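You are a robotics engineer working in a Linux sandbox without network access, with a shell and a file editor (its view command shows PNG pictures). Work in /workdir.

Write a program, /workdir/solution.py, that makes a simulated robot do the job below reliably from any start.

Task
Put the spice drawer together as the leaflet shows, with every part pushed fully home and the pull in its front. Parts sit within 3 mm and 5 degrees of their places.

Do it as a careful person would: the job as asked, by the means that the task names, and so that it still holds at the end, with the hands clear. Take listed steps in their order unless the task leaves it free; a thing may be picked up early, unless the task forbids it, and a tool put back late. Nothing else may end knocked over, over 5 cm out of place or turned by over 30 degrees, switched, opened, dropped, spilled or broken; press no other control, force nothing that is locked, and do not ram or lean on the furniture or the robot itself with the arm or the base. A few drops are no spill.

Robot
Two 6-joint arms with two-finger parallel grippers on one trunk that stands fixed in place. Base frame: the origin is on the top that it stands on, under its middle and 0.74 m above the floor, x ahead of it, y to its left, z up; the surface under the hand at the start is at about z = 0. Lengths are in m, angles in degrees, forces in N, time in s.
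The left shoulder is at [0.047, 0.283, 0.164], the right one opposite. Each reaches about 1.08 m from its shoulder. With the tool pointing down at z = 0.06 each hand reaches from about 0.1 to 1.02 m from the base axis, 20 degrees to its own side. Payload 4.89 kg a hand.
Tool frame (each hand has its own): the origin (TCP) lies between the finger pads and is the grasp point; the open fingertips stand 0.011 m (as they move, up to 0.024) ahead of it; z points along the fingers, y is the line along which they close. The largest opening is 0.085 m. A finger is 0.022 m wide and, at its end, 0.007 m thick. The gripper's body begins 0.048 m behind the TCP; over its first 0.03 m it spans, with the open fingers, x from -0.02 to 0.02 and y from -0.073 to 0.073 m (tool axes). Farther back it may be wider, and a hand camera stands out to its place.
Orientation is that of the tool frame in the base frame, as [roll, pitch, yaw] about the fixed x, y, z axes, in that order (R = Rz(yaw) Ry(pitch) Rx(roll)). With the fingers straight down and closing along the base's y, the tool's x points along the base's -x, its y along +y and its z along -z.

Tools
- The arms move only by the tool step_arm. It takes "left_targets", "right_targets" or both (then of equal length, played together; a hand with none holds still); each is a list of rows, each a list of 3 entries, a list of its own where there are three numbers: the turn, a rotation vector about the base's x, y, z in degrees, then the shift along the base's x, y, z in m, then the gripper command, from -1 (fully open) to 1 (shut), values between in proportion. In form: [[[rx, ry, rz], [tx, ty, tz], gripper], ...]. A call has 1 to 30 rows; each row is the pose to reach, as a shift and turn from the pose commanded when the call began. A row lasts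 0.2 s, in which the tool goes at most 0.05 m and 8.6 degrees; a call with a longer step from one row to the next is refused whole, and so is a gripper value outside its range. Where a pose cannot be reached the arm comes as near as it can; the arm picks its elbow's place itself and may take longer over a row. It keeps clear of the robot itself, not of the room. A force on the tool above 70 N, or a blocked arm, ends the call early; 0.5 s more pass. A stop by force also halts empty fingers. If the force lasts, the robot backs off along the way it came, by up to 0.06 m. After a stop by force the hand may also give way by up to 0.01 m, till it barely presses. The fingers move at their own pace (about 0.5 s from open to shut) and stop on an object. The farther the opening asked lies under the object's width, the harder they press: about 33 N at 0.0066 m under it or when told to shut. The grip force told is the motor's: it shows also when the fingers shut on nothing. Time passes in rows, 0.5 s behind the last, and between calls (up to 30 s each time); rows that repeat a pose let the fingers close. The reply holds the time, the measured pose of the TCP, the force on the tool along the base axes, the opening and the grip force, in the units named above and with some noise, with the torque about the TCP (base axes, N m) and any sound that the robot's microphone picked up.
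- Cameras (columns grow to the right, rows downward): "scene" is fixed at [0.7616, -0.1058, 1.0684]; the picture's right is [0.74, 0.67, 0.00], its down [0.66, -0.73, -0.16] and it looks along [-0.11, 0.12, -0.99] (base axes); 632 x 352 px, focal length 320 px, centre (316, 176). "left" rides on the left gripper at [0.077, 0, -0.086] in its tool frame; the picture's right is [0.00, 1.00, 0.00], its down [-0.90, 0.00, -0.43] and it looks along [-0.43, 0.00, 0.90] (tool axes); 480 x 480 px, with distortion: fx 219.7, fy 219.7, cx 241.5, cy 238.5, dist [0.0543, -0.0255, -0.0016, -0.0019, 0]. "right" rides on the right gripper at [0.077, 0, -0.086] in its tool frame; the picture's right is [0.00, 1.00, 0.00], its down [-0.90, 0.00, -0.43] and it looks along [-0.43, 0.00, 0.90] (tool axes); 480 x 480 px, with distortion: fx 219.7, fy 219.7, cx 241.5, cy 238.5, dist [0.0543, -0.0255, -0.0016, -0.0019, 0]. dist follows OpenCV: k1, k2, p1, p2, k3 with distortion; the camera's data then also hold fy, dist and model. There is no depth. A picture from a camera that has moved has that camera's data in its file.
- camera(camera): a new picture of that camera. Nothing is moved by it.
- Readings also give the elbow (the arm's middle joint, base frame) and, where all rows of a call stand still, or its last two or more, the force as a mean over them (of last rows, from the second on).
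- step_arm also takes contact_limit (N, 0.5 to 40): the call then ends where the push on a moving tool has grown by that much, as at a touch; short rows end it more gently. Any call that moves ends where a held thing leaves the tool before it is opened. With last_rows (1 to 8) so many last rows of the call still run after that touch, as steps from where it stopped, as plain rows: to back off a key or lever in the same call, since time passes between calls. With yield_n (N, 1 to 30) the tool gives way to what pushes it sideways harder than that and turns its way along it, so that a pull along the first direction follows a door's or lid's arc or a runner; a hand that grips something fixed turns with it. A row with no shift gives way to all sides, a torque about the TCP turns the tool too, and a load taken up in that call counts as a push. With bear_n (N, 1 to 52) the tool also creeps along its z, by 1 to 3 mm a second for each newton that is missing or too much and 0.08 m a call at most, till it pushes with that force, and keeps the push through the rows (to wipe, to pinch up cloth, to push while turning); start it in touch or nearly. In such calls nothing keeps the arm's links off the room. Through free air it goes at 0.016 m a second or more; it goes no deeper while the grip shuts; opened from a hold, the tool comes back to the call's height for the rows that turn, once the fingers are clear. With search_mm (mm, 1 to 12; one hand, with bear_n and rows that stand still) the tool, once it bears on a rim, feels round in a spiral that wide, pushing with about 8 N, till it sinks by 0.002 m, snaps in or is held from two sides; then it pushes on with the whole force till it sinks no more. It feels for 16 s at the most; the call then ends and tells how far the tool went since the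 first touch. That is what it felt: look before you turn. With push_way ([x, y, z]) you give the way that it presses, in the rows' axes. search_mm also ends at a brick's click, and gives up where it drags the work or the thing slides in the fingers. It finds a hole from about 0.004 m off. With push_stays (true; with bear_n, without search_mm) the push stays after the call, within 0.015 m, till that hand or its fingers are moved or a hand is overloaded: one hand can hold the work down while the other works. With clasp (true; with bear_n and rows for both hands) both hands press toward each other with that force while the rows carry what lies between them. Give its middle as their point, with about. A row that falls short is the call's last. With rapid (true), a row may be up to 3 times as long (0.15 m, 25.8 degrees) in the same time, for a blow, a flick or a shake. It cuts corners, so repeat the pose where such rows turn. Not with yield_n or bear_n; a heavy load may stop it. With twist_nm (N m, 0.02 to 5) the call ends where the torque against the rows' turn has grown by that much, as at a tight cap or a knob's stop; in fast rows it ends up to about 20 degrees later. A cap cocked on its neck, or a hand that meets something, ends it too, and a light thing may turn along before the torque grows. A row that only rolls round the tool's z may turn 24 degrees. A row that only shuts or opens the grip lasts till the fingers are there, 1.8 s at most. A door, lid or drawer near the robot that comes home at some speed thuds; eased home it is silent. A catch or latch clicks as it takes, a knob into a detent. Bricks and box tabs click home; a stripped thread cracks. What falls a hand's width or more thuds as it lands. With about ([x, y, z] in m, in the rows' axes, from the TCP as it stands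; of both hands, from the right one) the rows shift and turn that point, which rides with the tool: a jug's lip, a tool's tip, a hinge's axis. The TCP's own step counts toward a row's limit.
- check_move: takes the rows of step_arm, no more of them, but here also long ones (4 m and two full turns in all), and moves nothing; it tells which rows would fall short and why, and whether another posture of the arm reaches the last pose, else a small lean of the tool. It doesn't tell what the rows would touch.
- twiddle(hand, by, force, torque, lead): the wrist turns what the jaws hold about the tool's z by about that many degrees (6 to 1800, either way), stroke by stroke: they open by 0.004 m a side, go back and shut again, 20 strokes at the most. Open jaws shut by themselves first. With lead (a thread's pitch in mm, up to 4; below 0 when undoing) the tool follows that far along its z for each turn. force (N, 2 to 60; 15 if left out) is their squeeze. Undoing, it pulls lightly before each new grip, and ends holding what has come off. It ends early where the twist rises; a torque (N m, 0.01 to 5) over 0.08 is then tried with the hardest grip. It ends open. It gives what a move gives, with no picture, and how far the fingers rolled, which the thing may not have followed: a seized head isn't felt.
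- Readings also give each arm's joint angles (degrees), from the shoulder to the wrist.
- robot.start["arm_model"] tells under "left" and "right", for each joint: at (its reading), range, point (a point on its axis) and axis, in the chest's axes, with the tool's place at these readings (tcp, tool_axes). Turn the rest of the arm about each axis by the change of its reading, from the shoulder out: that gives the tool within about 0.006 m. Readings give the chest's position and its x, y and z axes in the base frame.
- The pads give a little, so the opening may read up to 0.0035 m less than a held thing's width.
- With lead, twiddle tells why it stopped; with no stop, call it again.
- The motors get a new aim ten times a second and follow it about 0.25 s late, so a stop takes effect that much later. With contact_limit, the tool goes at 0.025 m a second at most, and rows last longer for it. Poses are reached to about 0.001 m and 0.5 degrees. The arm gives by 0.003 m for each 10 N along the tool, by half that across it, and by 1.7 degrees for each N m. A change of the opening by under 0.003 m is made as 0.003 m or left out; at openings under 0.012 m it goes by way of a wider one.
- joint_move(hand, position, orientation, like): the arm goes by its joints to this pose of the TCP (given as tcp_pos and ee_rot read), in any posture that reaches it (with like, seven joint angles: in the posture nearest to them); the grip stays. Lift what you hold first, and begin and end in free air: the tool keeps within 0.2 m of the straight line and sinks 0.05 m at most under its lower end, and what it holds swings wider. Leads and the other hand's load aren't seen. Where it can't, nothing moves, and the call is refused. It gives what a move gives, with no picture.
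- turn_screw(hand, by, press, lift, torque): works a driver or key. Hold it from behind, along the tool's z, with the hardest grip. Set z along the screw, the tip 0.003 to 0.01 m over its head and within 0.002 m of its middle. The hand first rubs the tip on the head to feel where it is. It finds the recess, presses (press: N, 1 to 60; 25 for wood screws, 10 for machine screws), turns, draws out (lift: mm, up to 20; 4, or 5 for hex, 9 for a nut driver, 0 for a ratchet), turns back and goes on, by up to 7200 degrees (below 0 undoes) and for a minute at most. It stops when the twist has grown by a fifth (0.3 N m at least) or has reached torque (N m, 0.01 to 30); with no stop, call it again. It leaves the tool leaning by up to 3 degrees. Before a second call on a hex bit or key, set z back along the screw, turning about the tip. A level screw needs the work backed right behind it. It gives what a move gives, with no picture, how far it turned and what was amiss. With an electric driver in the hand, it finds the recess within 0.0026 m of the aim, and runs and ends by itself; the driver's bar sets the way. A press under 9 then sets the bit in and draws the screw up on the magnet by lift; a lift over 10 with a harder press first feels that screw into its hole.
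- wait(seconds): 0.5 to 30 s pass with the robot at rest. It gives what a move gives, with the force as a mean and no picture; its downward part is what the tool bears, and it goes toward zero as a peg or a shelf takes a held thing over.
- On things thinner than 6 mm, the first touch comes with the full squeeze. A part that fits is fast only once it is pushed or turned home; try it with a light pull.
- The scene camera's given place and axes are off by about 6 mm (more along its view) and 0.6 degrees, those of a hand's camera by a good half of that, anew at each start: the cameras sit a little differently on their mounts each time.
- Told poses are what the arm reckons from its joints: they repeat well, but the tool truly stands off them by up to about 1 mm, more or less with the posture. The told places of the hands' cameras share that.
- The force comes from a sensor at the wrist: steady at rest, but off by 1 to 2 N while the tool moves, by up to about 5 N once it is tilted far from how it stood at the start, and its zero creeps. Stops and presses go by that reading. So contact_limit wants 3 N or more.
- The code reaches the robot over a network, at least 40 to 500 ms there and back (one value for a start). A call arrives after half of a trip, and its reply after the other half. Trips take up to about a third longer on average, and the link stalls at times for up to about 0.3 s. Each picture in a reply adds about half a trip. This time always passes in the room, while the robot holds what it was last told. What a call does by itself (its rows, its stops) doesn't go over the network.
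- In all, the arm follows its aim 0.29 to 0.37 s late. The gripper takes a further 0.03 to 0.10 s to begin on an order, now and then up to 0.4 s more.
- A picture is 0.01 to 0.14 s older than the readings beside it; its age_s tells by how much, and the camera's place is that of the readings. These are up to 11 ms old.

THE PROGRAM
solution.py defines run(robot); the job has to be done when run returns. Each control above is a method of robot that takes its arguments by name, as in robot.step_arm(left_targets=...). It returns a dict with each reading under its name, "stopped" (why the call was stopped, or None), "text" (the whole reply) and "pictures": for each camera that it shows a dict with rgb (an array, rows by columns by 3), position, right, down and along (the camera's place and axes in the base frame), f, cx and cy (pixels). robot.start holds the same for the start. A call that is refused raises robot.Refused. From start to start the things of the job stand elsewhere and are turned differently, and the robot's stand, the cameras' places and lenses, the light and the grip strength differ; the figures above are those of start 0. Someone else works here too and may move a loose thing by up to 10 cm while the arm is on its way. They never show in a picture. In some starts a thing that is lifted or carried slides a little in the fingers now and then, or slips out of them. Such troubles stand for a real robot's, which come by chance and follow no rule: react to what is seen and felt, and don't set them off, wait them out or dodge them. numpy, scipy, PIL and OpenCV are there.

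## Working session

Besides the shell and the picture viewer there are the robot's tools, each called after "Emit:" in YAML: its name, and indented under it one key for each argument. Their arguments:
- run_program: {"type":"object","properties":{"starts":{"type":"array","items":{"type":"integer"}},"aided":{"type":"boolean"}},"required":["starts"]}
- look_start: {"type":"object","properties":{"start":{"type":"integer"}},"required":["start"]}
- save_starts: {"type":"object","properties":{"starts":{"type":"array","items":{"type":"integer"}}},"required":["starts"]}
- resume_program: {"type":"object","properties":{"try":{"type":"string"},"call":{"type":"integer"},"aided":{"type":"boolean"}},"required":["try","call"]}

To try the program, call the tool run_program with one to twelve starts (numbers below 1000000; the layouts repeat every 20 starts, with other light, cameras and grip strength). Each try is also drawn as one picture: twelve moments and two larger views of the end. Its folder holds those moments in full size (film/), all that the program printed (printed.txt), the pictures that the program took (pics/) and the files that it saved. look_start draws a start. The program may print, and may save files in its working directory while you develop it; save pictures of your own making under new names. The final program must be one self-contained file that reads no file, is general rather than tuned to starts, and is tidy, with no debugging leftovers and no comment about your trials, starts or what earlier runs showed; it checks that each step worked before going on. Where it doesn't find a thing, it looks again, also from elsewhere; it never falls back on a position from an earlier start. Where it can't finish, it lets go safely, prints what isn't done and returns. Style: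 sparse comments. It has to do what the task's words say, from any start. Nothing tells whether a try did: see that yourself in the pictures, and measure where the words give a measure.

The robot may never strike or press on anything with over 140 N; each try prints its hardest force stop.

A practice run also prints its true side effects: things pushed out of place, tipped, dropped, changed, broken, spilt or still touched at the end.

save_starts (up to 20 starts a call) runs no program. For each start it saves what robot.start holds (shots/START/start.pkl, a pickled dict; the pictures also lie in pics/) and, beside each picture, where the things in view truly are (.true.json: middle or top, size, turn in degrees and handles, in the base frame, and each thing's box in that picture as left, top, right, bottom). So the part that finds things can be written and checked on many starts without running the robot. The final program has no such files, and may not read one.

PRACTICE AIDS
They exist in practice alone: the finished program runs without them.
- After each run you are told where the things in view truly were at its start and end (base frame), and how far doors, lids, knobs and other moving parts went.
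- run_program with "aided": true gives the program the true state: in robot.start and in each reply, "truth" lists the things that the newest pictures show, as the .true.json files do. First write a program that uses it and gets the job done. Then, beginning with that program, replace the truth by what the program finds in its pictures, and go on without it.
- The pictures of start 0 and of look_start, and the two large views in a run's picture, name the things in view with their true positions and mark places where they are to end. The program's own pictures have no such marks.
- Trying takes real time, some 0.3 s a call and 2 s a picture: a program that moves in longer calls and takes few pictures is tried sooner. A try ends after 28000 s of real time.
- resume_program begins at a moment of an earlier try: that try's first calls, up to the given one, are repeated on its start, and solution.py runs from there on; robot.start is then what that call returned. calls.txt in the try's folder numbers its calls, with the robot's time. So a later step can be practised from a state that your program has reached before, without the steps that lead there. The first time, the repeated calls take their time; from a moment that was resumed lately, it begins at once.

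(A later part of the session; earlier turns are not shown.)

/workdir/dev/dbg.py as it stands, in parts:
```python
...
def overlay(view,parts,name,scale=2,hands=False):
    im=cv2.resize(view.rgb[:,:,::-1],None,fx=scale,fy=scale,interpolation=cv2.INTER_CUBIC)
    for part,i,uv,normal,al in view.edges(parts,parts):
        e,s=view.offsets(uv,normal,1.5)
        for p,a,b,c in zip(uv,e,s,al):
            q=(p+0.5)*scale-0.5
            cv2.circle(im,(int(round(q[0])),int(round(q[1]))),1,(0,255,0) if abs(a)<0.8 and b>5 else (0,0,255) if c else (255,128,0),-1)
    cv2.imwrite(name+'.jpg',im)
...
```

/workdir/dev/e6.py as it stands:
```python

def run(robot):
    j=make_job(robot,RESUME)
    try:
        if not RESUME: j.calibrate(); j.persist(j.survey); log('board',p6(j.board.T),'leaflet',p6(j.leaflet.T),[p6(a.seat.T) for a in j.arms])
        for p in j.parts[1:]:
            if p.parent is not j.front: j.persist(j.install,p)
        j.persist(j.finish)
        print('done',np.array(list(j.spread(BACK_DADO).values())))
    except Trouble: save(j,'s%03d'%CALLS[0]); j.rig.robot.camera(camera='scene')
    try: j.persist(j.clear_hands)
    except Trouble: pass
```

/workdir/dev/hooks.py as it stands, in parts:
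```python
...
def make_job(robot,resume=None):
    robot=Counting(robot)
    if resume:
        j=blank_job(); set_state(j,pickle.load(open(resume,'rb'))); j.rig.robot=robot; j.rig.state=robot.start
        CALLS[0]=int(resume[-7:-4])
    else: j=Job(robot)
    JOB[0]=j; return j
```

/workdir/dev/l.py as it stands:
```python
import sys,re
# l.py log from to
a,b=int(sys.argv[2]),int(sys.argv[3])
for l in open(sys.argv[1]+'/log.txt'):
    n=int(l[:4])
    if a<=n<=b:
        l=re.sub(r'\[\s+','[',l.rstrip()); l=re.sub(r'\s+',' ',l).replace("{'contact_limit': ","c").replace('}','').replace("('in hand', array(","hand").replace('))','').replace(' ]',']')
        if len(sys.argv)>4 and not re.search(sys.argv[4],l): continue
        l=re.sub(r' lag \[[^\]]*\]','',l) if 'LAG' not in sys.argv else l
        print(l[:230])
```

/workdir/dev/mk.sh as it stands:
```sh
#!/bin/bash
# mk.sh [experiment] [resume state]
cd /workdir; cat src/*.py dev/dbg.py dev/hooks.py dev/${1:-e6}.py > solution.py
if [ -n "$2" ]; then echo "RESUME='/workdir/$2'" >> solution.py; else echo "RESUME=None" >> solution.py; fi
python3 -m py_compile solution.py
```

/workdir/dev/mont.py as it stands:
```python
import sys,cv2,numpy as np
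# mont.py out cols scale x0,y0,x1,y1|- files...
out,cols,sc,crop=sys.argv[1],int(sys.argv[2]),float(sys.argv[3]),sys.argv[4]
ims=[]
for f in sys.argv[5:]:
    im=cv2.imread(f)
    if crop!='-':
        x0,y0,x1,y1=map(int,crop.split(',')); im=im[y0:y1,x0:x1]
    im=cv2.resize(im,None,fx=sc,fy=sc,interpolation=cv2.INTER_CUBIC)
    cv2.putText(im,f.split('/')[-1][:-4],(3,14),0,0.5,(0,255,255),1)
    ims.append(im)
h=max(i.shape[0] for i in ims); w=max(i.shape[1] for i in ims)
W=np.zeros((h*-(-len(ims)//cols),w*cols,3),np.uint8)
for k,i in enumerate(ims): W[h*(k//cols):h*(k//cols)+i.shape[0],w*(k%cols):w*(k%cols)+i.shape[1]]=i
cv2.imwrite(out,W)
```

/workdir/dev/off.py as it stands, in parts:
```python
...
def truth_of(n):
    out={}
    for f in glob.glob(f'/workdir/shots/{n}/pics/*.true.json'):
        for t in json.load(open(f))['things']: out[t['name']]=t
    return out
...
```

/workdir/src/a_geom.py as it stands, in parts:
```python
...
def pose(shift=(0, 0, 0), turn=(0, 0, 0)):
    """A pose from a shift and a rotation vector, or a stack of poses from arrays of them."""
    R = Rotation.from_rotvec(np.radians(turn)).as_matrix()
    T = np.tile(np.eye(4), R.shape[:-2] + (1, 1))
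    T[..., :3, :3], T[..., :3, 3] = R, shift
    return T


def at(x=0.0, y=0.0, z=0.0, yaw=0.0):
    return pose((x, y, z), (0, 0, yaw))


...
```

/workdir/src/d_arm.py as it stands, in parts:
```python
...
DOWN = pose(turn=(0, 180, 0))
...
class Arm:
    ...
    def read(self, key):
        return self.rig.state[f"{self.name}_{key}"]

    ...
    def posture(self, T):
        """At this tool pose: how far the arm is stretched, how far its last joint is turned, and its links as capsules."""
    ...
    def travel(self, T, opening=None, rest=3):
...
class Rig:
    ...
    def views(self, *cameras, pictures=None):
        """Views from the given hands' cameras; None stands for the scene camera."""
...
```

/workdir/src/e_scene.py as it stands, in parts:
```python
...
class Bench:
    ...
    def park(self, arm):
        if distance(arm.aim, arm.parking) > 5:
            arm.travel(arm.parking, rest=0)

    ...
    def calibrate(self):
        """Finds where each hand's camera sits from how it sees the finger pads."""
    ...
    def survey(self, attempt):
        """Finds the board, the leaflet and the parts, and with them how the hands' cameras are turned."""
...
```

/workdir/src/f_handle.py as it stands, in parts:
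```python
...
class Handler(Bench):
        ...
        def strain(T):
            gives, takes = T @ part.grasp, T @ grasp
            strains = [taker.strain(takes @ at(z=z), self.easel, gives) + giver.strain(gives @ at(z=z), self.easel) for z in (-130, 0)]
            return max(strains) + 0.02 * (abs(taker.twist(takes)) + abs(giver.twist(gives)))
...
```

```bash
cd /workdir && python3 dev/l.py runs/047_start119 0 54 | grep -v -E "search|look|front \[|side \[" | cut -c1-170; grep -n -i "leaflet" runs/047_start119/printed.txt | head; ls runs/047_start119 | head -30
```

```text
 0 0 TRUE cedar bottom slat [540. -405. 21.] yaw 88.0 tilt 0
 0 0 TRUE cedar bottom slat [625. -405. 21.] yaw 92.0 tilt 0
 1 6 l 23 at [520.6 219.7 480.1] F [0. 0.3 0.5] M [-0.03 -0.02 0.] w 85.2
 2 11 r 23 at [520. -219.7 479.5] F [0.1 0.1 -0.1] M [-0.02 0.01 -0.01] w 85.2
 5 19 r 20 at [329.5 -239.9 639.6] F [0.8 0.3 -0.3] M [-0.03 0.13 -0.01] w 85.2
 6 26 l 30 at [551.5 148.3 185.4] F [-0.2 0.3 0.5] M [-0.05 -0.03 0.02] w 85.2
 7 28 l 5 at [551.9 146.2 175.5] F [0. 0.1 0.7] M [-0.02 0.01 0.03] w 85.2
 9 33 l 17 at [541.9 146.2 174.9] F [0. 0. 0.8] M [0.01 -0.01 0.01] w 85.2
 11 36 l 10 at [561.5 -33.5 150.1] F [0.5 1.1 0.7] M [-0.06 0.04 0.05] w 85.2
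 13 41 l 17 at [552.5 26.3 175.2] F [0.2 -0.3 0.1] M [0.05 0.02 0.03] w 85.2
 15 46 l 16 at [330. 239.8 639.9] F [0. -0.3 0.] M [0.05 -0.02 0.01] w 85.2
 16 51 r 19 at [551.9 -324.1 165.4] F [-0.1 0.2 0.] M [-0.03 0. 0.02] w 85.2
 18 56 r 17 at [541.8 -324.2 164.6] F [0.8 0.4 -0.1] M [-0.06 0.11 -0.01] w 85.2
 20 60 r 10 at [561.5 -151.1 109.8] F [0. -0.4 -0.7] M [0.08 0. -0.01] w 85.2
 22 65 r 18 at [551.8 -234.2 174.6] F [0.4 0.5 -0.8] M [-0.06 0.07 0.01] w 85.2
 23 65 board [550.76 -104.88 -0.07 -0. -0.01 0.06] leaflet [203.8 -41.69 0. 0. 0. -12.8] [array([0.18, -1.9 , -1.02, -0.21, 0.11, -0.19]), array([-0.88, -0.29, -3.86, -0.
 23 65 SAVED s023
 23 65 INSTALL right side 0
 23 65 CHOOSE right side left [-43. -0. 42. -0. 180. 0.] 10 24 False strain 0
 24 89 r 15 at [329.3 -240.1 639.5] F [0.8 -0.2 -0.6] M [0.02 0.13 -0.01] w 85.2
 25 95 l 21 at [561.8 55.2 106.1] F [-0.3 -0.6 0.7] M [0.08 -0.03 0.02] w 33.7
 27 97 l 1 at [561.7 55.1 96.2] F [-0.1 -0.1 0.6] M [0.01 -0.02 0.04] w 33.7
 28 100 l 11 c6 at [562.9 55.4 51.] F [-0.2 -0.1 0.8] M [0. -0.03 0.01] w 33.7
 29 102 l 1 at [562.9 55.4 51.] F [-0.3 0.5 1.3] M [-0.03 -0.06 0.02] w 10.0
 30 103 l 2 at [562.6 55.2 67.2] F [-0.3 0.2 -0.5] M [-0.03 -0.06 0.02] w 10.0 part [-5.13 102.51 16.45 -0.02 -0.09 -0.01]
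 31 106 l 7 at [565.6 -47. 141.3] F [-0.1 0.4 0.3] M [-0.06 -0.03 0.04] w 10.0 part [-2.06 0.14 90.7 0.07 -0.19 -0.41]
 32 111 r 18 at [529.7 -130.4 176.9] F [-0.4 -0.4 -1.8] M [0.23 -0.1 -0.06] w 0.0
 34 111 right side hand[0.4 , 0.15, 0.86, -0.24, -0.21, -0.03]
 35 116 l 10 c5 at [566. -47.8 111.3] F [-0.3 0.2 -0.2] M [-0.01 -0.07 0.04] w 10.0 part [-1.97 0.37 60.46 0.37 -0.15 -0.47]
 36 118 l 5 c5 at [565.7 -48. 105.2] F [-0.1 0.1 0.1] M [-0.02 -0.05 0.04] w 10.0 part [-2.29 0.18 54.36 0.37 -0.15 -0.47]
 37 120 l 5 c5 at [567.7 -47.7 106.] F [-0.4 -0.2 -0.2] M [0.02 -0.08 0.03] w 10.0 part [-0.29 0.47 55.15 0.37 -0.15 -0.47]
 38 122 l 5 c5 at [567.8 -47.6 100.2] F [0. -0.1 -0.4] M [0.01 -0.03 0.03] w 10.0 part [-0.2 0.58 49.35 0.37 -0.15 -0.47]
 39 125 l 11 c12 at [568.2 -47.8 53.] F [-0.2 0. 0.] M [0. -0.06 0.03] w 10.0 part [0.14 0.4 2.23 0.37 -0.25 -0.47]
 40 128 l 7 at [568.2 -47.9 51.1] F [0.2 -0.2 0.7] M [0.03 -0.01 0.02] w 10.0 part [0.06 0.3 0.25 0.37 -0.15 -0.47]
 41 129 l 1 at [568.2 -47.9 51.] F [0. -0.6 0.7] M [0.09 0.01 0.02] w 20.1
 42 131 l 5 at [568.4 -48. 111.2] F [0.3 0. 0.] M [0.01 0.03 0.01] w 20.1
 44 131 SAVED s044
 44 131 INSTALL left side 0
 44 131 CHOOSE left side left [-43. -0. 42. -0. 180. 0.] 10 24 False strain 0
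 45 137 r 15 at [329.2 -240.5 639.7] F [0.5 0.2 -1.1] M [-0.03 0.07 0.] w 0.0
 46 141 l 12 at [561.9 -264.7 105.9] F [-0.5 -0.1 1.] M [0.01 -0.06 0.04] w 34.0
 48 143 l 1 at [561.9 -264.6 96.] F [-0.1 -0.1 0.] M [0.03 -0.01 0.03] w 34.0
 49 146 l 10 c6 at [561.9 -264.7 51.2] F [0. 0.1 0.6] M [-0.01 -0.01 0.03] w 34.0
 50 147 l 1 at [561.9 -264.7 51.3] F [0.2 -0.1 1.1] M [0.01 0. 0.05] w 10.0
 51 149 l 2 at [562.1 -264.8 66.9] F [0.1 -0.3 -0.8] M [0.04 -0.01 0.02] w 10.0 part [-4.94 -102.28 15.58 -0.09 0.06 0.11]
 52 151 l 7 at [564. -163.2 141.3] F [0.1 -0.1 0.2] M [0.02 -0.02 0.03] w 10.0 part [-2.95 -0.65 89.94 -0.09 0.06 0.11]
 53 151 TRUE spice drawer leaflet [230. -41. 133.] yaw 82.0 tilt 0
 53 156 r 19 at [560.5 -247.2 161.8] F [-0.9 0.4 -1.3] M [0.1 -0.13 -0.12] w 0.0
calls.txt
film
film.png
log.txt
pics
printed.txt
s023.pkl
s044.pkl
s065.pkl
s113.pkl
s147.pkl
s177.pkl
s197.pkl
s205.pkl
s253.pkl
solution.py
v001.pkl
v002.pkl
v003.pkl
v004.pkl
v005.pkl
v006.pkl
v007.pkl
v008.pkl
v009.pkl
v009_left.jpg
v010.pkl
v010_left.jpg
v010_right.jpg
v011.pkl
```

```bash
cd /workdir && python3 dev/l.py runs/047_start106 545 680 | grep -v -E "slat|look|front \[" | cut -c1-150 | head -120
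```

```text
 545 1247 r 1 at [570.2 -31.9 149.9] F [1.4 1.3 3.3] M [-0.37 -0.06 0.19] w 0.0
 547 1252 r 10 at [427.6 -86.9 111.2] F [0.4 0.4 1.4] M [-0.05 0.06 0.02] w 29.9
 549 1252 right side [0.1 -0.36 0.02 0.09 0.03 -1.09]
 549 1252 left side [0.31 0.16 0.01 -0.08 0.03 1.66]
 549 1252 back [0.12 0.24 0.03 0.01 -0.01 -0.]
 549 1252 long divider [1.16 0.71 0.01 -0.04 0.02 -0.83]
 549 1252 short divider [-1.19 -1.52 0.02 -0.02 -0.04 0.42]
 550 1256 r 8 c6 at [427.1 -87.9 72.1] F [0.4 0.2 1.1] M [0.01 0.04 0.01] w 29.9
 551 1257 r 1 at [427.1 -87.9 72.3] F [0.2 0.6 1.5] M [-0.09 0.01 -0.01] w 9.9
 552 1259 r 1 at [427.2 -87.9 72.2] F [0.3 0.5 1.1] M [-0.05 0.02 0.02] w 26.0
 553 1260 r 3 at [426.2 -88.2 132.] F [0.7 0.2 0.5] M [-0.02 0.07 0.03] w 26.0
 554 1265 l 18 at [442.5 114.3 138.8] F [0.4 -0.3 0.2] M [0.05 0.05 0.01] w 0.0
 556 1265 right side [-0.83 -0.02 -0.03 0.06 -0.02 -1.16]
 556 1265 left side [0.21 -0.01 0.04 0.03 0.03 0.56]
 556 1265 back [-0.01 0.54 0.01 0.06 -0.05 0.35]
 556 1265 long divider [1.62 0.63 0.01 -0.04 0.11 -1.31]
 556 1265 short divider [-1.16 -0.74 0. 0.08 -0.04 -0.17]
 557 1271 r 16 at [329.5 -240.3 639.7] F [0.3 0.3 1.] M [-0.03 0.05 0.01] w 26.0
 558 1273 l 9 at [346.4 -3.9 111.6] F [-0.4 0.5 -0.1] M [-0.07 -0.06 0.01] w 29.9
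 560 1273 right side [-0.43 -0.03 0. 0.04 -0.02 -1.02]
 560 1273 left side [0.49 0.04 -0.01 -0.03 -0.01 0.84]
 560 1273 back [0.18 1.21 -0.02 -0.02 0.04 0.35]
 560 1273 long divider [1.48 0.65 -0.01 -0.01 0.02 -1.14]
 560 1273 short divider [-0.95 -0.91 -0.01 -0.01 -0. 0.04]
 561 1278 l 9 c6 at [346. -4. 71.1] F [-0.6 0.3 -0.3] M [-0.04 -0.08 0.01] w 29.9
 562 1279 l 1 at [346. -3.9 71.3] F [-0.4 0.4 -0.3] M [-0.01 -0.02 0.03] w 9.9
 563 1281 l 1 at [346. -3.9 71.2] F [-0.3 0.4 -0.7] M [-0.05 -0.05 0.02] w 26.0
 564 1282 l 3 at [345.8 -3.7 131.2] F [-0.4 0.5 -1.] M [-0.05 -0.06 0.] w 26.0
 565 1287 r 20 at [546.8 6.9 139.2] F [1.6 1.1 3.2] M [-0.29 0. 0.17] w 0.0
 567 1287 right side [-0.24 -0.04 -0.04 0.01 -0.05 -0.49]
 567 1287 left side [-0.27 -0.06 -0.05 -0.13 -0.06 2.11]
 567 1287 back [-0.01 -0.61 -0.1 -0.05 0. -0.42]
 567 1287 long divider [-0.06 0.9 -0.04 0.02 -0.06 0.09]
 567 1287 short divider [-1.68 -1.47 -0.06 0.03 -0.01 0.19]
 568 1293 l 16 at [329.4 239.7 639.8] F [-0.7 0.3 -0.4] M [-0.03 -0.12 0.] w 26.0
 569 1296 r 9 at [428. -87.2 110.5] F [0.4 0.5 1.5] M [-0.07 0.05 0.02] w 29.9
 571 1296 right side [-0.04 -0.25 -0.01 0.12 -0.01 -0.49]
 571 1296 left side [0.15 0.15 0.02 0.02 0.03 2.08]
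 571 1296 back [0.32 -0.92 0.04 0.01 0.01 -0.41]
 571 1296 long divider [-0.05 1.01 0.01 0. 0. 0.15]
 571 1296 short divider [-1.03 -1.54 0.02 0.01 -0. 0.51]
 572 1301 r 9 c6 at [426.1 -88.1 71.2] F [0.5 0.3 1.3] M [-0.03 0.06 0.03] w 29.9
 573 1302 r 1 at [426.1 -88.2 71.3] F [0.7 0. 1.3] M [-0.06 0. 0.02] w 9.9
 574 1303 r 1 at [426.1 -88.2 71.3] F [0.5 0.1 1.4] M [-0.01 0.04 0.02] w 26.0
 575 1305 r 3 at [425.4 -88.4 131.2] F [0.7 0.8 0.7] M [-0.13 0.1 0.] w 26.0
 576 1310 l 18 at [441.5 114.2 139.] F [0.5 0. -0.1] M [0. 0.06 -0.01] w 0.0
 578 1310 right side [-0.52 -0.12 -0.04 0.07 -0.02 -1.39]
 578 1310 left side [0.19 -0.04 0.04 0.09 0.04 0.66]
 578 1310 back [0.14 0.4 0.01 0.06 -0.05 -0.11]
 578 1310 long divider [1.5 0.83 0.01 -0.05 0.08 -1.42]
 578 1310 short divider [-1.09 -0.72 -0.01 0.05 -0.03 -0.23]
 579 1315 r 16 at [329. -240.2 640.] F [0.6 0.4 1.1] M [-0.08 0.07 0.02] w 26.0
 580 1318 l 9 at [345.6 -4.1 111.2] F [-0.4 0.5 -0.3] M [-0.05 -0.06 0.01] w 29.9
 582 1318 right side [-0.45 -0.17 0.01 -0.17 -0. -1.21]
 582 1318 left side [0.65 -0.04 -0.01 0.05 -0.01 0.85]
 582 1318 back [0.41 0.95 0.01 -0.03 0.03 -0.18]
 582 1318 long divider [1.5 0.85 -0. -0.02 0.02 -1.12]
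 582 1318 short divider [-0.82 -0.7 0. -0.01 -0.01 -0.1]
 583 1323 l 9 c6 at [344.9 -4. 70.8] F [-0.6 0.4 0.2] M [-0.03 -0.1 0.02] w 29.9
 584 1324 l 1 at [344.9 -4. 71.] F [-0.7 0.2 0.] M [-0.05 -0.05 -0.01] w 9.9
 585 1325 l 1 at [344.9 -4. 70.9] F [-0.6 0.4 -0.3] M [-0.04 -0.1 0.02] w 26.0
 586 1327 l 3 at [344.8 -4.1 131.3] F [-0.4 0.5 -1.4] M [-0.05 -0.06 0.] w 26.0
 587 1332 r 20 at [546.4 7.2 139.2] F [1.4 1.1 3.4] M [-0.31 -0.05 0.17] w 0.0
 589 1332 right side [-0.03 0.16 -0.06 -0.02 -0.04 -0.68]
 589 1332 left side [-0.17 -0.05 -0.04 -0.1 -0.04 2.16]
 589 1332 back [-0.12 -0.08 -0.08 -0.04 0.01 -0.37]
 589 1332 long divider [0.24 1.15 -0.02 0.02 -0.1 -0.1]
 589 1332 short divider [-1.59 -1.39 -0.06 0.04 -0. 0.34]
 590 1338 l 16 at [330.1 239.8 640.1] F [-0.7 0.6 -1.] M [-0.07 -0.1 -0.01] w 26.0
 591 1340 r 9 at [428.1 -87.6 110.9] F [0.6 0.5 1.5] M [-0.08 0.09 0.05] w 29.9
 593 1340 right side [0.03 -0.05 -0. 0.18 0. -0.8]
 593 1340 left side [0.3 0.06 0.01 -0.06 0.04 2.02]
 593 1340 back [0.1 -0.24 0.05 0.03 0.02 -0.64]
 593 1340 long divider [0.32 1.06 0.02 0. 0.02 -0.16]
 593 1340 short divider [-1.11 -1.97 0.03 -0.01 -0.01 0.12]
 594 1345 r 8 c6 at [427.3 -87.8 71.6] F [0.5 0.3 1.5] M [-0.07 0.07 0.04] w 29.9
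 595 1346 r 1 at [427.3 -87.8 71.8] F [0.1 0.1 1.6] M [-0.06 0.02 0.06] w 9.9
 596 1348 r 1 at [427.3 -87.8 71.8] F [0.4 0.4 1.] M [-0.09 0.06 0.04] w 26.0
 597 1349 r 3 at [426.9 -87.6 132.1] F [0.4 0.5 1.] M [-0.05 0.04 0.02] w 26.0
 598 1354 l 18 at [441.8 114.3 139.1] F [0.2 -0.3 0.] M [0.03 0.02 0.01] w 0.0
 600 1354 right side [-0.36 -0.03 -0.01 0.07 -0.04 -1.48]
 600 1354 left side [0.06 -0.02 0.04 -0.03 0.03 0.75]
 600 1354 back [0.01 0.56 0.01 0.06 -0.04 -0.23]
 600 1354 long divider [1.73 1.04 0. -0.05 0.08 -1.53]
 600 1354 short divider [-1.02 -0.71 -0. 0.07 -0.03 0.04]
 601 1360 r 16 at [329.1 -240.5 639.7] F [-0.1 0.4 0.8] M [-0.05 0. 0.01] w 26.0
 602 1362 l 9 at [345.7 -4. 111.4] F [-0.6 0.5 -0.2] M [-0.05 -0.09 0.01] w 29.9
 604 1362 right side [-0.28 0.05 0.01 0.02 -0.01 -1.35]
 604 1362 left side [0.35 -0.01 -0.01 -0.07 -0.01 0.98]
 604 1362 back [0.16 0.5 0. 0.02 0.01 -0.33]
 604 1362 long divider [1.74 1.04 -0.01 0. 0.03 -1.34]
 604 1362 short divider [-0.86 -0.5 0. -0.03 0.01 0.23]
 605 1367 l 8 c6 at [346.2 -3.9 70.9] F [-0.2 0.6 -0.2] M [-0.07 -0.03 0.01] w 29.9
 606 1368 l 1 at [346.1 -3.9 71.1] F [-0.9 0.6 0.4] M [-0.03 -0.07 -0.01] w 9.9
 607 1370 l 1 at [346.1 -3.9 71.] F [-0.5 0.7 -0.2] M [-0.09 -0.09 0.01] w 26.0
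 608 1371 l 3 at [346. -3.9 131.2] F [-0.6 0.8 -0.8] M [-0.1 -0.08 0.] w 26.0
 609 1376 r 20 at [546.4 7. 139.] F [1.4 1. 3.2] M [-0.27 -0.05 0.19] w 0.0
 611 1376 right side [-0.02 -0.07 -0.06 0.01 -0.07 -0.54]
 611 1376 left side [-0.18 -0.04 -0.01 -0.1 -0.01 2.2]
 611 1376 back [-0.26 -0.03 -0.07 -0.02 0.03 -0.5]
 611 1376 long divider [0.33 1.27 -0.01 0.02 -0.12 -0.13]
 611 1376 short divider [-1.39 -1.51 -0.04 0.04 -0.01 0.17]
 611 1376 TROUBLE the sides do not stand square
 611 1376 SAVED s611
 611 1376 INSTALL short divider 3
 612 1382 r 17 at [329.6 -239.9 639.5] F [0.3 0.5 0.7] M [-0.08 0.05 -0.01] w 0.0
 613 1386 l 16 at [329.4 239.9 640.3] F [-0.5 0.5 -1.4] M [-0.04 -0.09 0.] w 26.0
 614 1392 l 23 at [252.2 174.2 175.6] F [-0.3 0.8 -0.2] M [-0.08 -0.06 0.01] w 26.0
 616 1397 l 17 at [244.5 166.8 175.1] F [-0.2 0.7 -0.7] M [-0.06 -0.02 0.] w 26.0
 618 1400 l 10 at [385.9 54.1 150.] F [0.4 -0.3 -0.3] M [0.02 0.03 0.] w 26.0
 620 1405 l 17 at [336.4 89.4 174.7] F [-0.6 0.2 -1.1] M [0. -0.09 0.01] w 26.0
 622 1409 l 15 at [329.6 240.1 640.] F [-0.1 0.6 -0.9] M [-0.06 -0.02 0.01] w 26.0
 623 1414 r 19 at [604.7 -178.9 174.9] F [0.2 0.2 1.1] M [-0.06 0.03 0.] w 0.0
 625 1419 r 17 at [598. -186.3 174.8] F [0.6 0.3 1.] M [-0.03 0.07 0.02] w 0.0
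 627 1422 r 10 at [484.9 -44.8 149.8] F [1.6 0.7 2.9] M [-0.25 0. 0.17] w 0.0
 629 1427 r 17 at [520.7 -94.7 174.7] F [0.4 0.3 0.8] M [-0.06 0.08 0.02] w 0.0
 630 1427 search short divider 0.45 [-3.92 -4.11 64.13 -127.06 -0.41 -127.14] mid [441.1 4.32 63.92]
 631 1462 r 20 at [329.4 -240.1 639.6] F [-0.1 0.4 0.6] M [-0.09 -0.01 0.] w 0.0
 632 1468 l 23 at [307.9 230.9 175.1] F [-0.1 0.5 -0.3] M [-0.05 -0.01 0.02] w 26.0
 634 1473 l 17 at [301.3 223.1 174.5] F [-0.1 0.7 -0.3] M [-0.08 -0.02 -0.01] w 26.0
```

```bash
cd /workdir && ls runs/047_start119/film runs/047_start119/pics | head -60; sed -n 1,56p runs/047_start119/calls.txt | cut -c1-120 | tail -42
```

```text
runs/047_start119/film:
00_0s.png
01_41s.png
02_89s.png
03_125s.png
04_176s.png
05_262s.png
06_336s.png
07_472s.png
08_689s.png
09_896s.png
10_995s.png
11_1130s.png

runs/047_start119/pics:
000_left.json
000_left.png
000_right.json
000_right.png
000_scene.json
000_scene.png
005_left.json
005_left.png
006_right.json
006_right.png
012_left.json
012_left.png
015_left.json
015_left.png
017_left.json
017_left.png
020_left.json
020_left.png
024_right.json
024_right.png
027_right.json
027_right.png
029_right.json
029_right.png
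032_right.json
032_right.png
037_left.json
037_left.png
046_left.json
046_left.png
048_right.json
048_right.png
059_left.json
059_left.png
060_right.json
060_right.png
065_left.json
065_left.png
073_left.json
073_left.png
074_right.json
074_right.png
086_left.json
086_left.png
087_right.json
15 46.2 s step_arm
16 51.0 s step_arm
17 51.4 s camera
18 56.1 s step_arm
19 56.5 s camera
20 59.7 s step_arm
21 60.1 s camera
22 65.0 s step_arm
23 65.3 s camera
24 89.0 s step_arm
25 94.7 s step_arm
26 95.1 s camera
27 96.7 s step_arm
28 100.0 s step_arm
29 101.6 s step_arm
30 103.1 s step_arm
31 105.5 s step_arm
32 110.8 s step_arm
33 111.2 s camera
34 111.8 s camera
35 115.7 s step_arm
36 117.8 s step_arm
37 119.9 s step_arm
38 122.0 s step_arm
39 125.2 s step_arm
40 127.7 s step_arm
41 129.2 s step_arm
42 131.2 s step_arm
43 131.6 s camera
44 132.2 s camera
45 137.1 s step_arm
46 140.6 s step_arm
47 141.0 s camera
48 142.7 s step_arm
49 145.7 s step_arm
50 147.2 s step_arm
51 148.6 s step_arm
52 151.1 s step_arm
53 156.0 s step_arm
54 156.3 s camera
55 156.9 s camera
56 160.7 s step_arm
```

View /workdir/runs/047_start119/film.png

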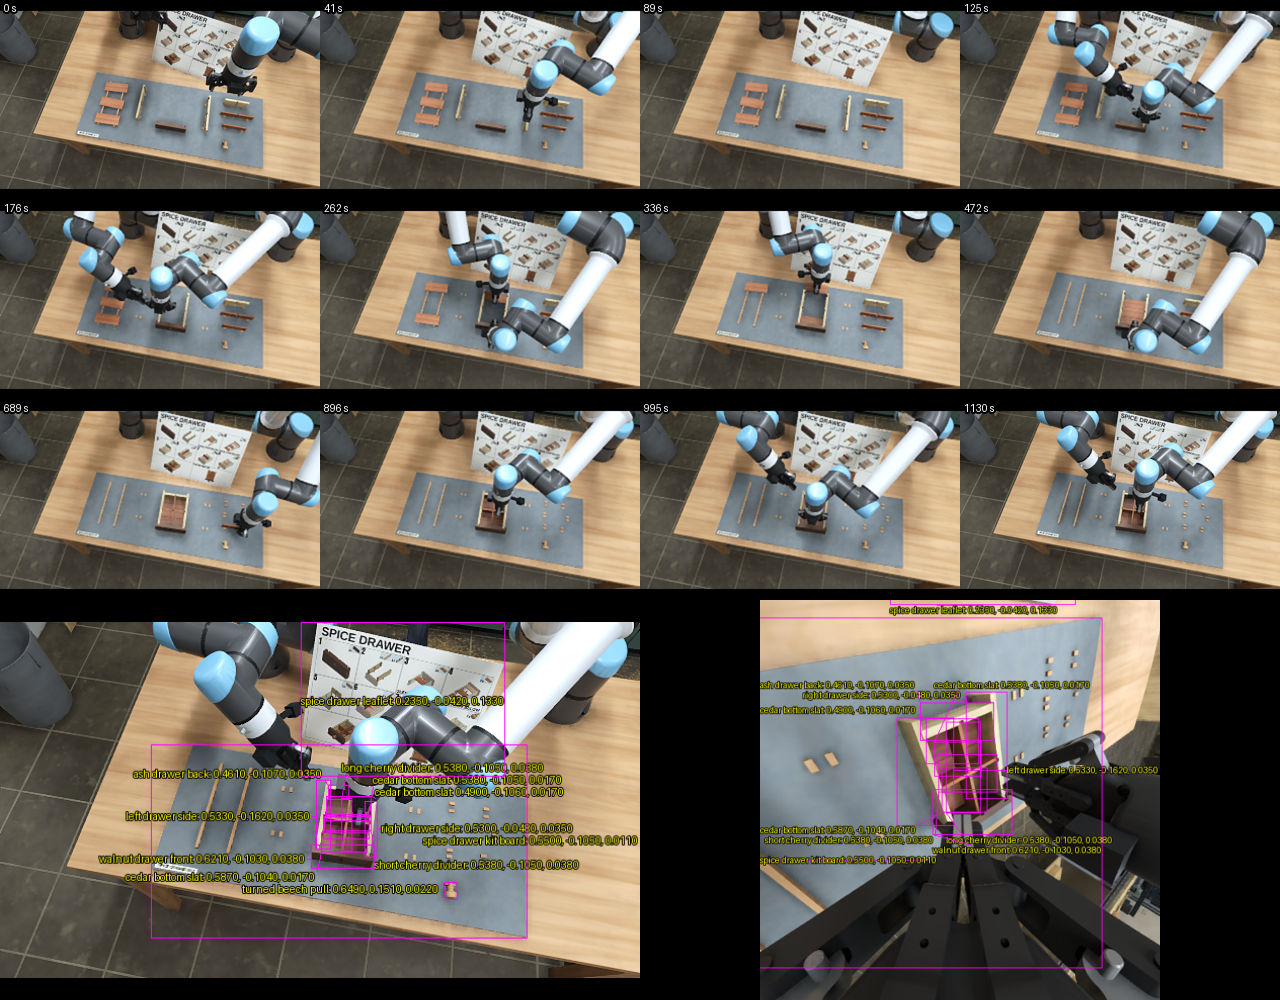

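```bash
cd /workdir && grep -l "TRUE spice drawer leaflet" runs/*/log.txt; grep -h "TRUE spice drawer leaflet" runs/*/log.txt; cat dev/off.py; python3 dev/mont.py /tmp/m.png 2 1 - runs/047_start119/film/03_125s.png runs/047_start119/film/04_176s.png runs/047_start119/film/05_262s.png runs/047_start119/film/06_336s.png
```

```text
runs/032_start52/log.txt
runs/032_start59/log.txt
runs/033_start72/log.txt
runs/034_start61/log.txt
runs/035_start72/log.txt
runs/035_start79/log.txt
runs/035_start81/log.txt
runs/035_start84/log.txt
runs/038_start92/log.txt
runs/042_start112/log.txt
runs/047_start119/log.txt
 245   495 TRUE spice drawer leaflet [199. 114. 133.] yaw 91.0 tilt 0
  18    46 TRUE spice drawer leaflet [221. -44. 133.] yaw 81.0 tilt 0
  86   193 TRUE spice drawer leaflet [235. -49. 133.] yaw 85.0 tilt 0
  31    94 TRUE spice drawer leaflet [206. 113. 133.] yaw 90.0 tilt 0
 281   588 TRUE spice drawer leaflet [197. 113. 133.] yaw 91.0 tilt 0
 278   524 TRUE spice drawer leaflet [215.  50. 133.] yaw 87.0 tilt 0
  16    43 TRUE spice drawer leaflet [220. 117. 133.] yaw 87.0 tilt 0
   6    16 TRUE spice drawer leaflet [239. -55. 133.] yaw 86.0 tilt 0
  16    40 TRUE spice drawer leaflet [215.  53. 133.] yaw 87.0 tilt 0
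  20    52 TRUE spice drawer leaflet [213.  29. 133.] yaw 90.0 tilt 0
  31    95 TRUE spice drawer leaflet [205. 110. 133.] yaw 91.0 tilt 0
 248   551 TRUE spice drawer leaflet [197. 109. 133.] yaw 91.0 tilt 0
  32    98 TRUE spice drawer leaflet [188. 112. 133.] yaw 94.0 tilt 0
  53   151 TRUE spice drawer leaflet [230. -41. 133.] yaw 82.0 tilt 0
import glob,pickle,json,time,sys
for f in sorted(glob.glob('/workdir/src/*.py')): exec(compile(open(f).read(),f,'exec'))
exec(open('/workdir/dev/dbg.py').read())
def start_of(n): return pickle.load(open(f'/workdir/shots/{n}/start.pkl','rb'))
def truth_of(n):
    out={}
    for f in glob.glob(f'/workdir/shots/{n}/pics/*.true.json'):
        for t in json.load(open(f))['things']: out[t['name']]=t
    return out
def load_view(path):
    d,pics=pickle.load(open(path,'rb')); j=blank_job(); set_state(j,d); j.rig.state=d['state']
    class R:
        def camera(s,camera): return {'pictures':pics}
    j.rig.robot=R(); j.pics=pics
    return j
```

View /tmp/m.png

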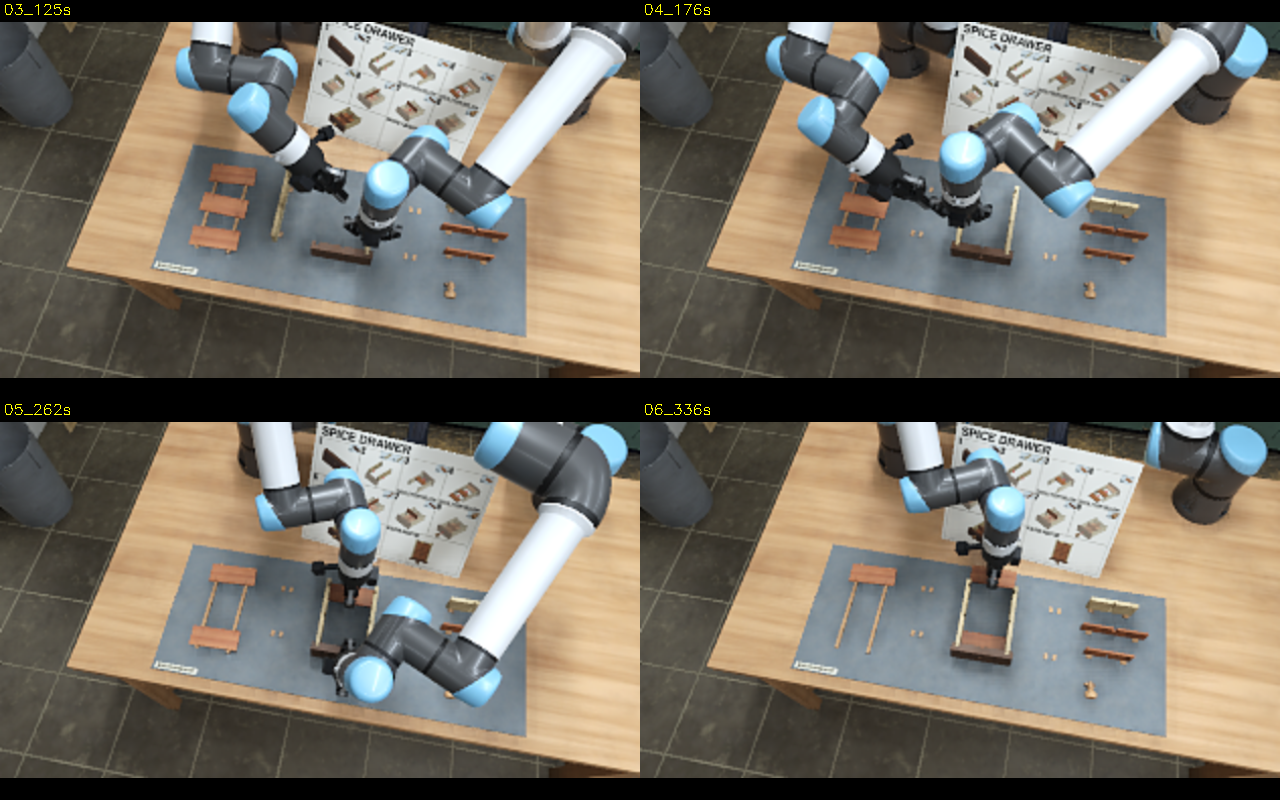

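```bash
cd /workdir && python3 - <<'EOF'
exec(open('dev/off.py').read())
for n in range(20):
    t=truth_of(n).get('spice drawer leaflet'); b=truth_of(n).get('spice drawer kit board')
    print(n,{k:t[k] for k in t if k in('middle','centre','size','yaw','turn')} if t else None, b and b.get('centre',b.get('middle')))
EOF
cat dev/e6.py > dev/e15.py; cat >> dev/e15.py <<'EOF'

def run(robot):
    j=make_job(robot,None); j.calibrate(); j.survey(0)
    for arm in j.arms:
        s=arm.side; j.park(arm.other)
        for x,y,z,h,lean in ((200,370,330,-90,-25),(150,370,330,-100,-35),(250,380,260,-110,-35)):
            T=j.leaflet.T@at(x-200,y*s,z,h*s)@pose(turn=(0,lean,0))@DOWN
            print(arm.name,arm.strain(T,j.easel),arm.posture(T)[:2])
            if arm.strain(T,j.easel)>60 and arm.posture(T)[0]<200: continue
            try: arm.travel(T); v=j.rig.views(arm)[0]; overlay(v,[j.leaflet],'leaf%d'%CALLS[0])
            except Trouble: pass
        j.park(arm)
EOF
dev/mk.sh e15
```

```text
0 None [0.55, 0.045, 0.011]
1 {'centre': [0.199, 0.046, 0.133], 'size': [0.42, 0.193, 0.265], 'yaw': 91.0} [0.55, 0.045, 0.011]
2 {'centre': [0.203, -0.023, 0.133], 'size': [0.42, 0.193, 0.265], 'yaw': 90.0} [0.55, -0.005, 0.011]
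3 {'centre': [0.217, 0.027, 0.133], 'size': [0.42, 0.193, 0.265], 'yaw': 76.0} [0.55, 0.045, 0.011]
4 None [0.55, -0.055, 0.011]
5 {'centre': [0.188, 0.008, 0.133], 'size': [0.42, 0.193, 0.265], 'yaw': 87.0} [0.5, -0.055, 0.011]
6 {'centre': [0.207, -0.239, 0.133], 'size': [0.42, 0.193, 0.265], 'yaw': 126.0} None
7 {'centre': [0.235, 0.114, 0.133], 'size': [0.42, 0.193, 0.265], 'yaw': 85.0} [0.55, 0.045, 0.011]
8 {'centre': [0.208, -0.018, 0.133], 'size': [0.42, 0.193, 0.265], 'yaw': 101.0} [0.55, 0.045, 0.011]
9 None [0.55, 0.045, 0.011]
10 {'centre': [0.229, 0.118, 0.133], 'size': [0.42, 0.193, 0.265], 'yaw': 98.0} [0.55, 0.045, 0.011]
11 {'centre': [0.219, -0.03, 0.133], 'size': [0.42, 0.193, 0.265], 'yaw': 84.0} [0.55, -0.055, 0.011]
12 {'centre': [0.182, 0.109, 0.133], 'size': [0.42, 0.193, 0.265], 'yaw': 96.0} [0.5, 0.045, 0.011]
13 {'centre': [0.215, 0.003, 0.133], 'size': [0.42, 0.193, 0.265], 'yaw': 78.0} [0.55, 0.095, 0.011]
14 None [0.55, 0.045, 0.011]
15 {'centre': [0.209, 0.008, 0.133], 'size': [0.42, 0.193, 0.265], 'yaw': 88.0} [0.55, 0.045, 0.011]
16 {'centre': [0.208, 0.013, 0.133], 'size': [0.42, 0.193, 0.265], 'yaw': 105.0} [0.55, 0.045, 0.011]
17 {'centre': [0.227, 0.141, 0.133], 'size': [0.42, 0.193, 0.265], 'yaw': 83.0} [0.55, 0.095, 0.011]
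18 {'centre': [0.207, -0.016, 0.133], 'size': [0.42, 0.193, 0.265], 'yaw': 86.0} [0.55, 0.045, 0.011]
19 {'centre': [0.204, -0.042, 0.133], 'size': [0.42, 0.193, 0.265], 'yaw': 77.0} [0.55, -0.105, 0.011]
```

Emit:
run_program:
  starts: [5]
  aided: true

```text
start 5: the program crashed; ended at 104 s after 37 calls; force stops 0; side effects: none; picture: runs/048_start5/film.png
truly, at the start (base frame, m): left drawer side middle [0.471, -0.215, 0.035], turned 90.0 degrees; right drawer side middle [0.471, 0.105, 0.035], turned 90.0 degrees; cedar bottom slat middle [0.405, -0.355, 0.021], turned 93.0 degrees; cedar bottom slat middle [0.49, -0.355, 0.021], turned 88.0 degrees; cedar bottom slat middle [0.575, -0.355, 0.021], turned 92.0 degrees; ash drawer back middle [0.39, 0.235, 0.035], turned 90.0 degrees; long cherry divider middle [0.45, 0.245, 0.027], turned 90.0 degrees; short cherry divider middle [0.51, 0.235, 0.027], turned 90.0 degrees; turned beech pull middle [0.599, 0.201, 0.022], turned 90.0 degrees; walnut drawer front middle [0.564, -0.055, 0.038], turned 90.0 degrees; spice drawer kit board middle [0.5, -0.055, 0.011], turned 90.0 degrees; spice drawer leaflet middle [0.188, 0.008, 0.133], turned 87.0 degrees
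truly, at the end (base frame, m): left drawer side middle [0.475, -0.213, 0.035], turned 89.0 degrees; right drawer side middle [0.479, 0.107, 0.035], turned 89.0 degrees; cedar bottom slat middle [0.407, -0.351, 0.021], turned 92.0 degrees; cedar bottom slat middle [0.492, -0.353, 0.021], turned 87.0 degrees; cedar bottom slat middle [0.577, -0.354, 0.021], turned 91.0 degrees; ash drawer back middle [0.401, 0.238, 0.035], turned 89.0 degrees; long cherry divider middle [0.467, 0.247, 0.026], turned 89.0 degrees; short cherry divider middle [0.527, 0.237, 0.026], turned 89.0 degrees; turned beech pull middle [0.609, 0.201, 0.022], turned 92.0 degrees
left 500.0 (np.float64(426.7586888584756), np.float64(-169.49127790701527))
left 0.0 (np.float64(420.1318123970106), np.float64(167.4241673385796))
  27    86 TROUBLE the left arm can't reach where it should
left 0.0 (np.float64(381.3499795950362), np.float64(-165.99197771277233))
right 0.0 (np.float64(436.07948117585914), np.float64(-161.77462019814848))
  35   102 TROUBLE the right arm can't reach where it should
right 0.0 (np.float64(414.4307503299736), np.float64(-132.19027786892536))
Traceback (most recent call last):
  File "solution.py", line 1717, in run
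    try: arm.travel(T); v=j.rig.views(arm)[0]; overlay(v,[j.leaflet],'leaf%d'%CALLS[0])
         ~~~~~~~~~~^^^
  File "solution.py", line 774, in travel
    self.reset_aim()
    ~~~~~~~~~~~~~~^^
  File "solution.py", line 757, in reset_aim
    self.rig.state = self.rig.robot.joint_move(hand=self.name, position=(T[:3, 3] / 1000).tolist(),
                     ~~~~~~~~~~~~~~~~~~~~~~~~~^^^^^^^^^^^^^^^^^^^^^^^^^^^^^^^^^^^^^^^^^^^^^^^^^^^^^
  File "solution.py", line 1633, in g
    CALLS[0]+=1; out=f(**kw)
                     ~^^^^^^
Refused: it found no way there; nothing moved
```

```bash
cd /workdir && ls runs/048_start5/*.jpg; python3 dev/l.py runs/048_start5 23 40 | cut -c1-220; python3 dev/mont.py /tmp/m.png 2 0.7 - runs/048_start5/leaf*.jpg runs/048_start5/film/1[01]*.png
```

```text
runs/048_start5/leaf26.jpg
runs/048_start5/leaf31.jpg
 23 58 search right side 0.92 [54.46 159.97 9.21 -0.09 0.01 0.01] mid [471.33 105.43 34.95]
 23 58 search left side 0.84 [54.09 -159.74 9.16 0.09 -0. -0.] mid [471.15 -214.35 35.]
 23 58 search long divider 0.92 [-49.84 300.41 9.25 0.04 0.03 -0.01] mid [449.95 245.81 26.79]
 23 58 search front 0.93 [64.71 -0.12 9.08 0.02 -0.07 -0.02] mid [564.64 -54.64 37.86]
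 23 58 search back 0.87 [-109.92 290.27 9.27 0.04 0.07 -0.09] mid [389.9 235.63 34.77]
 23 58 search first slat 0.90 [-9.83 -299.89 18.03 0.04 0.06 177.92] mid [490.31 -354.45 20.87]
 23 58 search second slat 0.85 [-95.31 -300.01 18.02 -0.05 -0.05 3.03] mid [404.83 -354.62 20.87]
 23 58 search third slat 0.83 [75.45 -300.02 18.01 -0.04 -0.07 -178.01] mid [575.59 -354.53 20.85]
 23 58 search short divider 0.92 [10.3 290.16 9.26 -0.01 -0.07 -0.17] mid [510.07 235.61 26.79]
 23 58 search pull 0.77 [99.02 255.56 22.31 0.02 -0.01 0.44] mid [598.83 201.06 22.]
 24 79 r 15 at [329.9 -239.9 639.7] F [0.3 0.7 -0.8] M [-0.08 0.05 -0.01] w 85.1
 25 79 TRUE spice drawer leaflet [215. 12. 139.] yaw 82.0 tilt 4
 25 84 NEAR leaflet -31 link 1 row 16/20 (end -31) [209. 378. 330. 117.17 110.22 -25.97]
 25 84 l 20 at [209.2 377.7 330.2] F [0.9 0.7 0.] M [-0.08 0.21 -0.09] w 85.1
 27 84 TRUE right drawer side [479. 107. 35.] yaw 89.0 tilt 0
 27 84 TRUE ash drawer back [401. 238. 35.] yaw 89.0 tilt 0
 27 84 TRUE long cherry divider [467. 247. 26.] yaw 89.0 tilt 23
 27 84 TRUE short cherry divider [527. 237. 26.] yaw 89.0 tilt 23
 27 84 TRUE turned beech pull [609. 201. 22.] yaw 92.0 tilt 89
 27 84 TRUE spice drawer leaflet [262. 23. 149.] yaw 87.0 tilt 12
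 27 86 TROUBLE the left arm can't reach where it should
 27 86 NEAR leaflet -48 link 1 row 27/30 (end 31) [178.32 380.23 330. -48.89 165.09 -13.9]
 27 86 l 30 at [205.9 379.8 330.9] F [1.4 0.5 0.1] M [-0.07 0.26 -0.15] w 85.1 left hand out of reach, approached as far as the arm can: row 6 (row 6: the arm can't take that pose from this posture; short by 0.002 m and 
 28 87 l 1 at [205.6 380.1 331.] F [1.2 0.9 0.2] M [-0.12 0.25 -0.15] w 85.1 the left upper arm leant on something, up to 46 N hardest press of base, trunk or arm so far: 72 N stops so far: 1
 30 88 TRUE spice drawer leaflet [233. 19. 133.] yaw 87.0 tilt 0
 30 91 NEAR leaflet -30 link 1 row 2/11 (end 15) [214.83 379.17 318.33 100.55 125.17 -27.96]
 30 91 l 11 at [259.1 384.7 259.8] F [0.3 -0.2 0.9] M [0.09 0.14 -0.1] w 85.1 the left upper arm leant on something, up to 43 N hardest press of base, trunk or arm so far: 72 N stops so far: 1
 32 95 l 18 at [329.8 240.1 639.5] F [0.2 1. -0.3] M [-0.15 0.05 -0.03] w 85.1 hardest press of base, trunk or arm so far: 72 N stops so far: 1
 33 96 r 1 at [330.1 -239.9 639.6] F [0.1 0.3 -0.4] M [-0.01 0.03 0.] w 85.1 hardest press of base, trunk or arm so far: 72 N stops so far: 1
 35 102 TROUBLE the right arm can't reach where it should
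 35 102 NEAR leaflet -44 link 1 row 26/30 (end 35) [201.09 -333.91 397.39 -12.16 164.6 18.99]
 35 102 r 30 at [221.7 -319.3 434.9] F [-0.5 0.1 0.] M [0. -0.06 0.] w 85.1 right hand out of reach, approached as far as the arm can: row 21 (row 21: the arm would meet the robot's body; short by 0.005 m and 4.0 degrees
 36 104 r 1 at [221.5 -319.5 434.9] F [-0.5 0.1 -0.2] M [0.01 -0.06 0.] w 85.1 hardest press of base, trunk or arm so far: 72 N stops so far: 1
```

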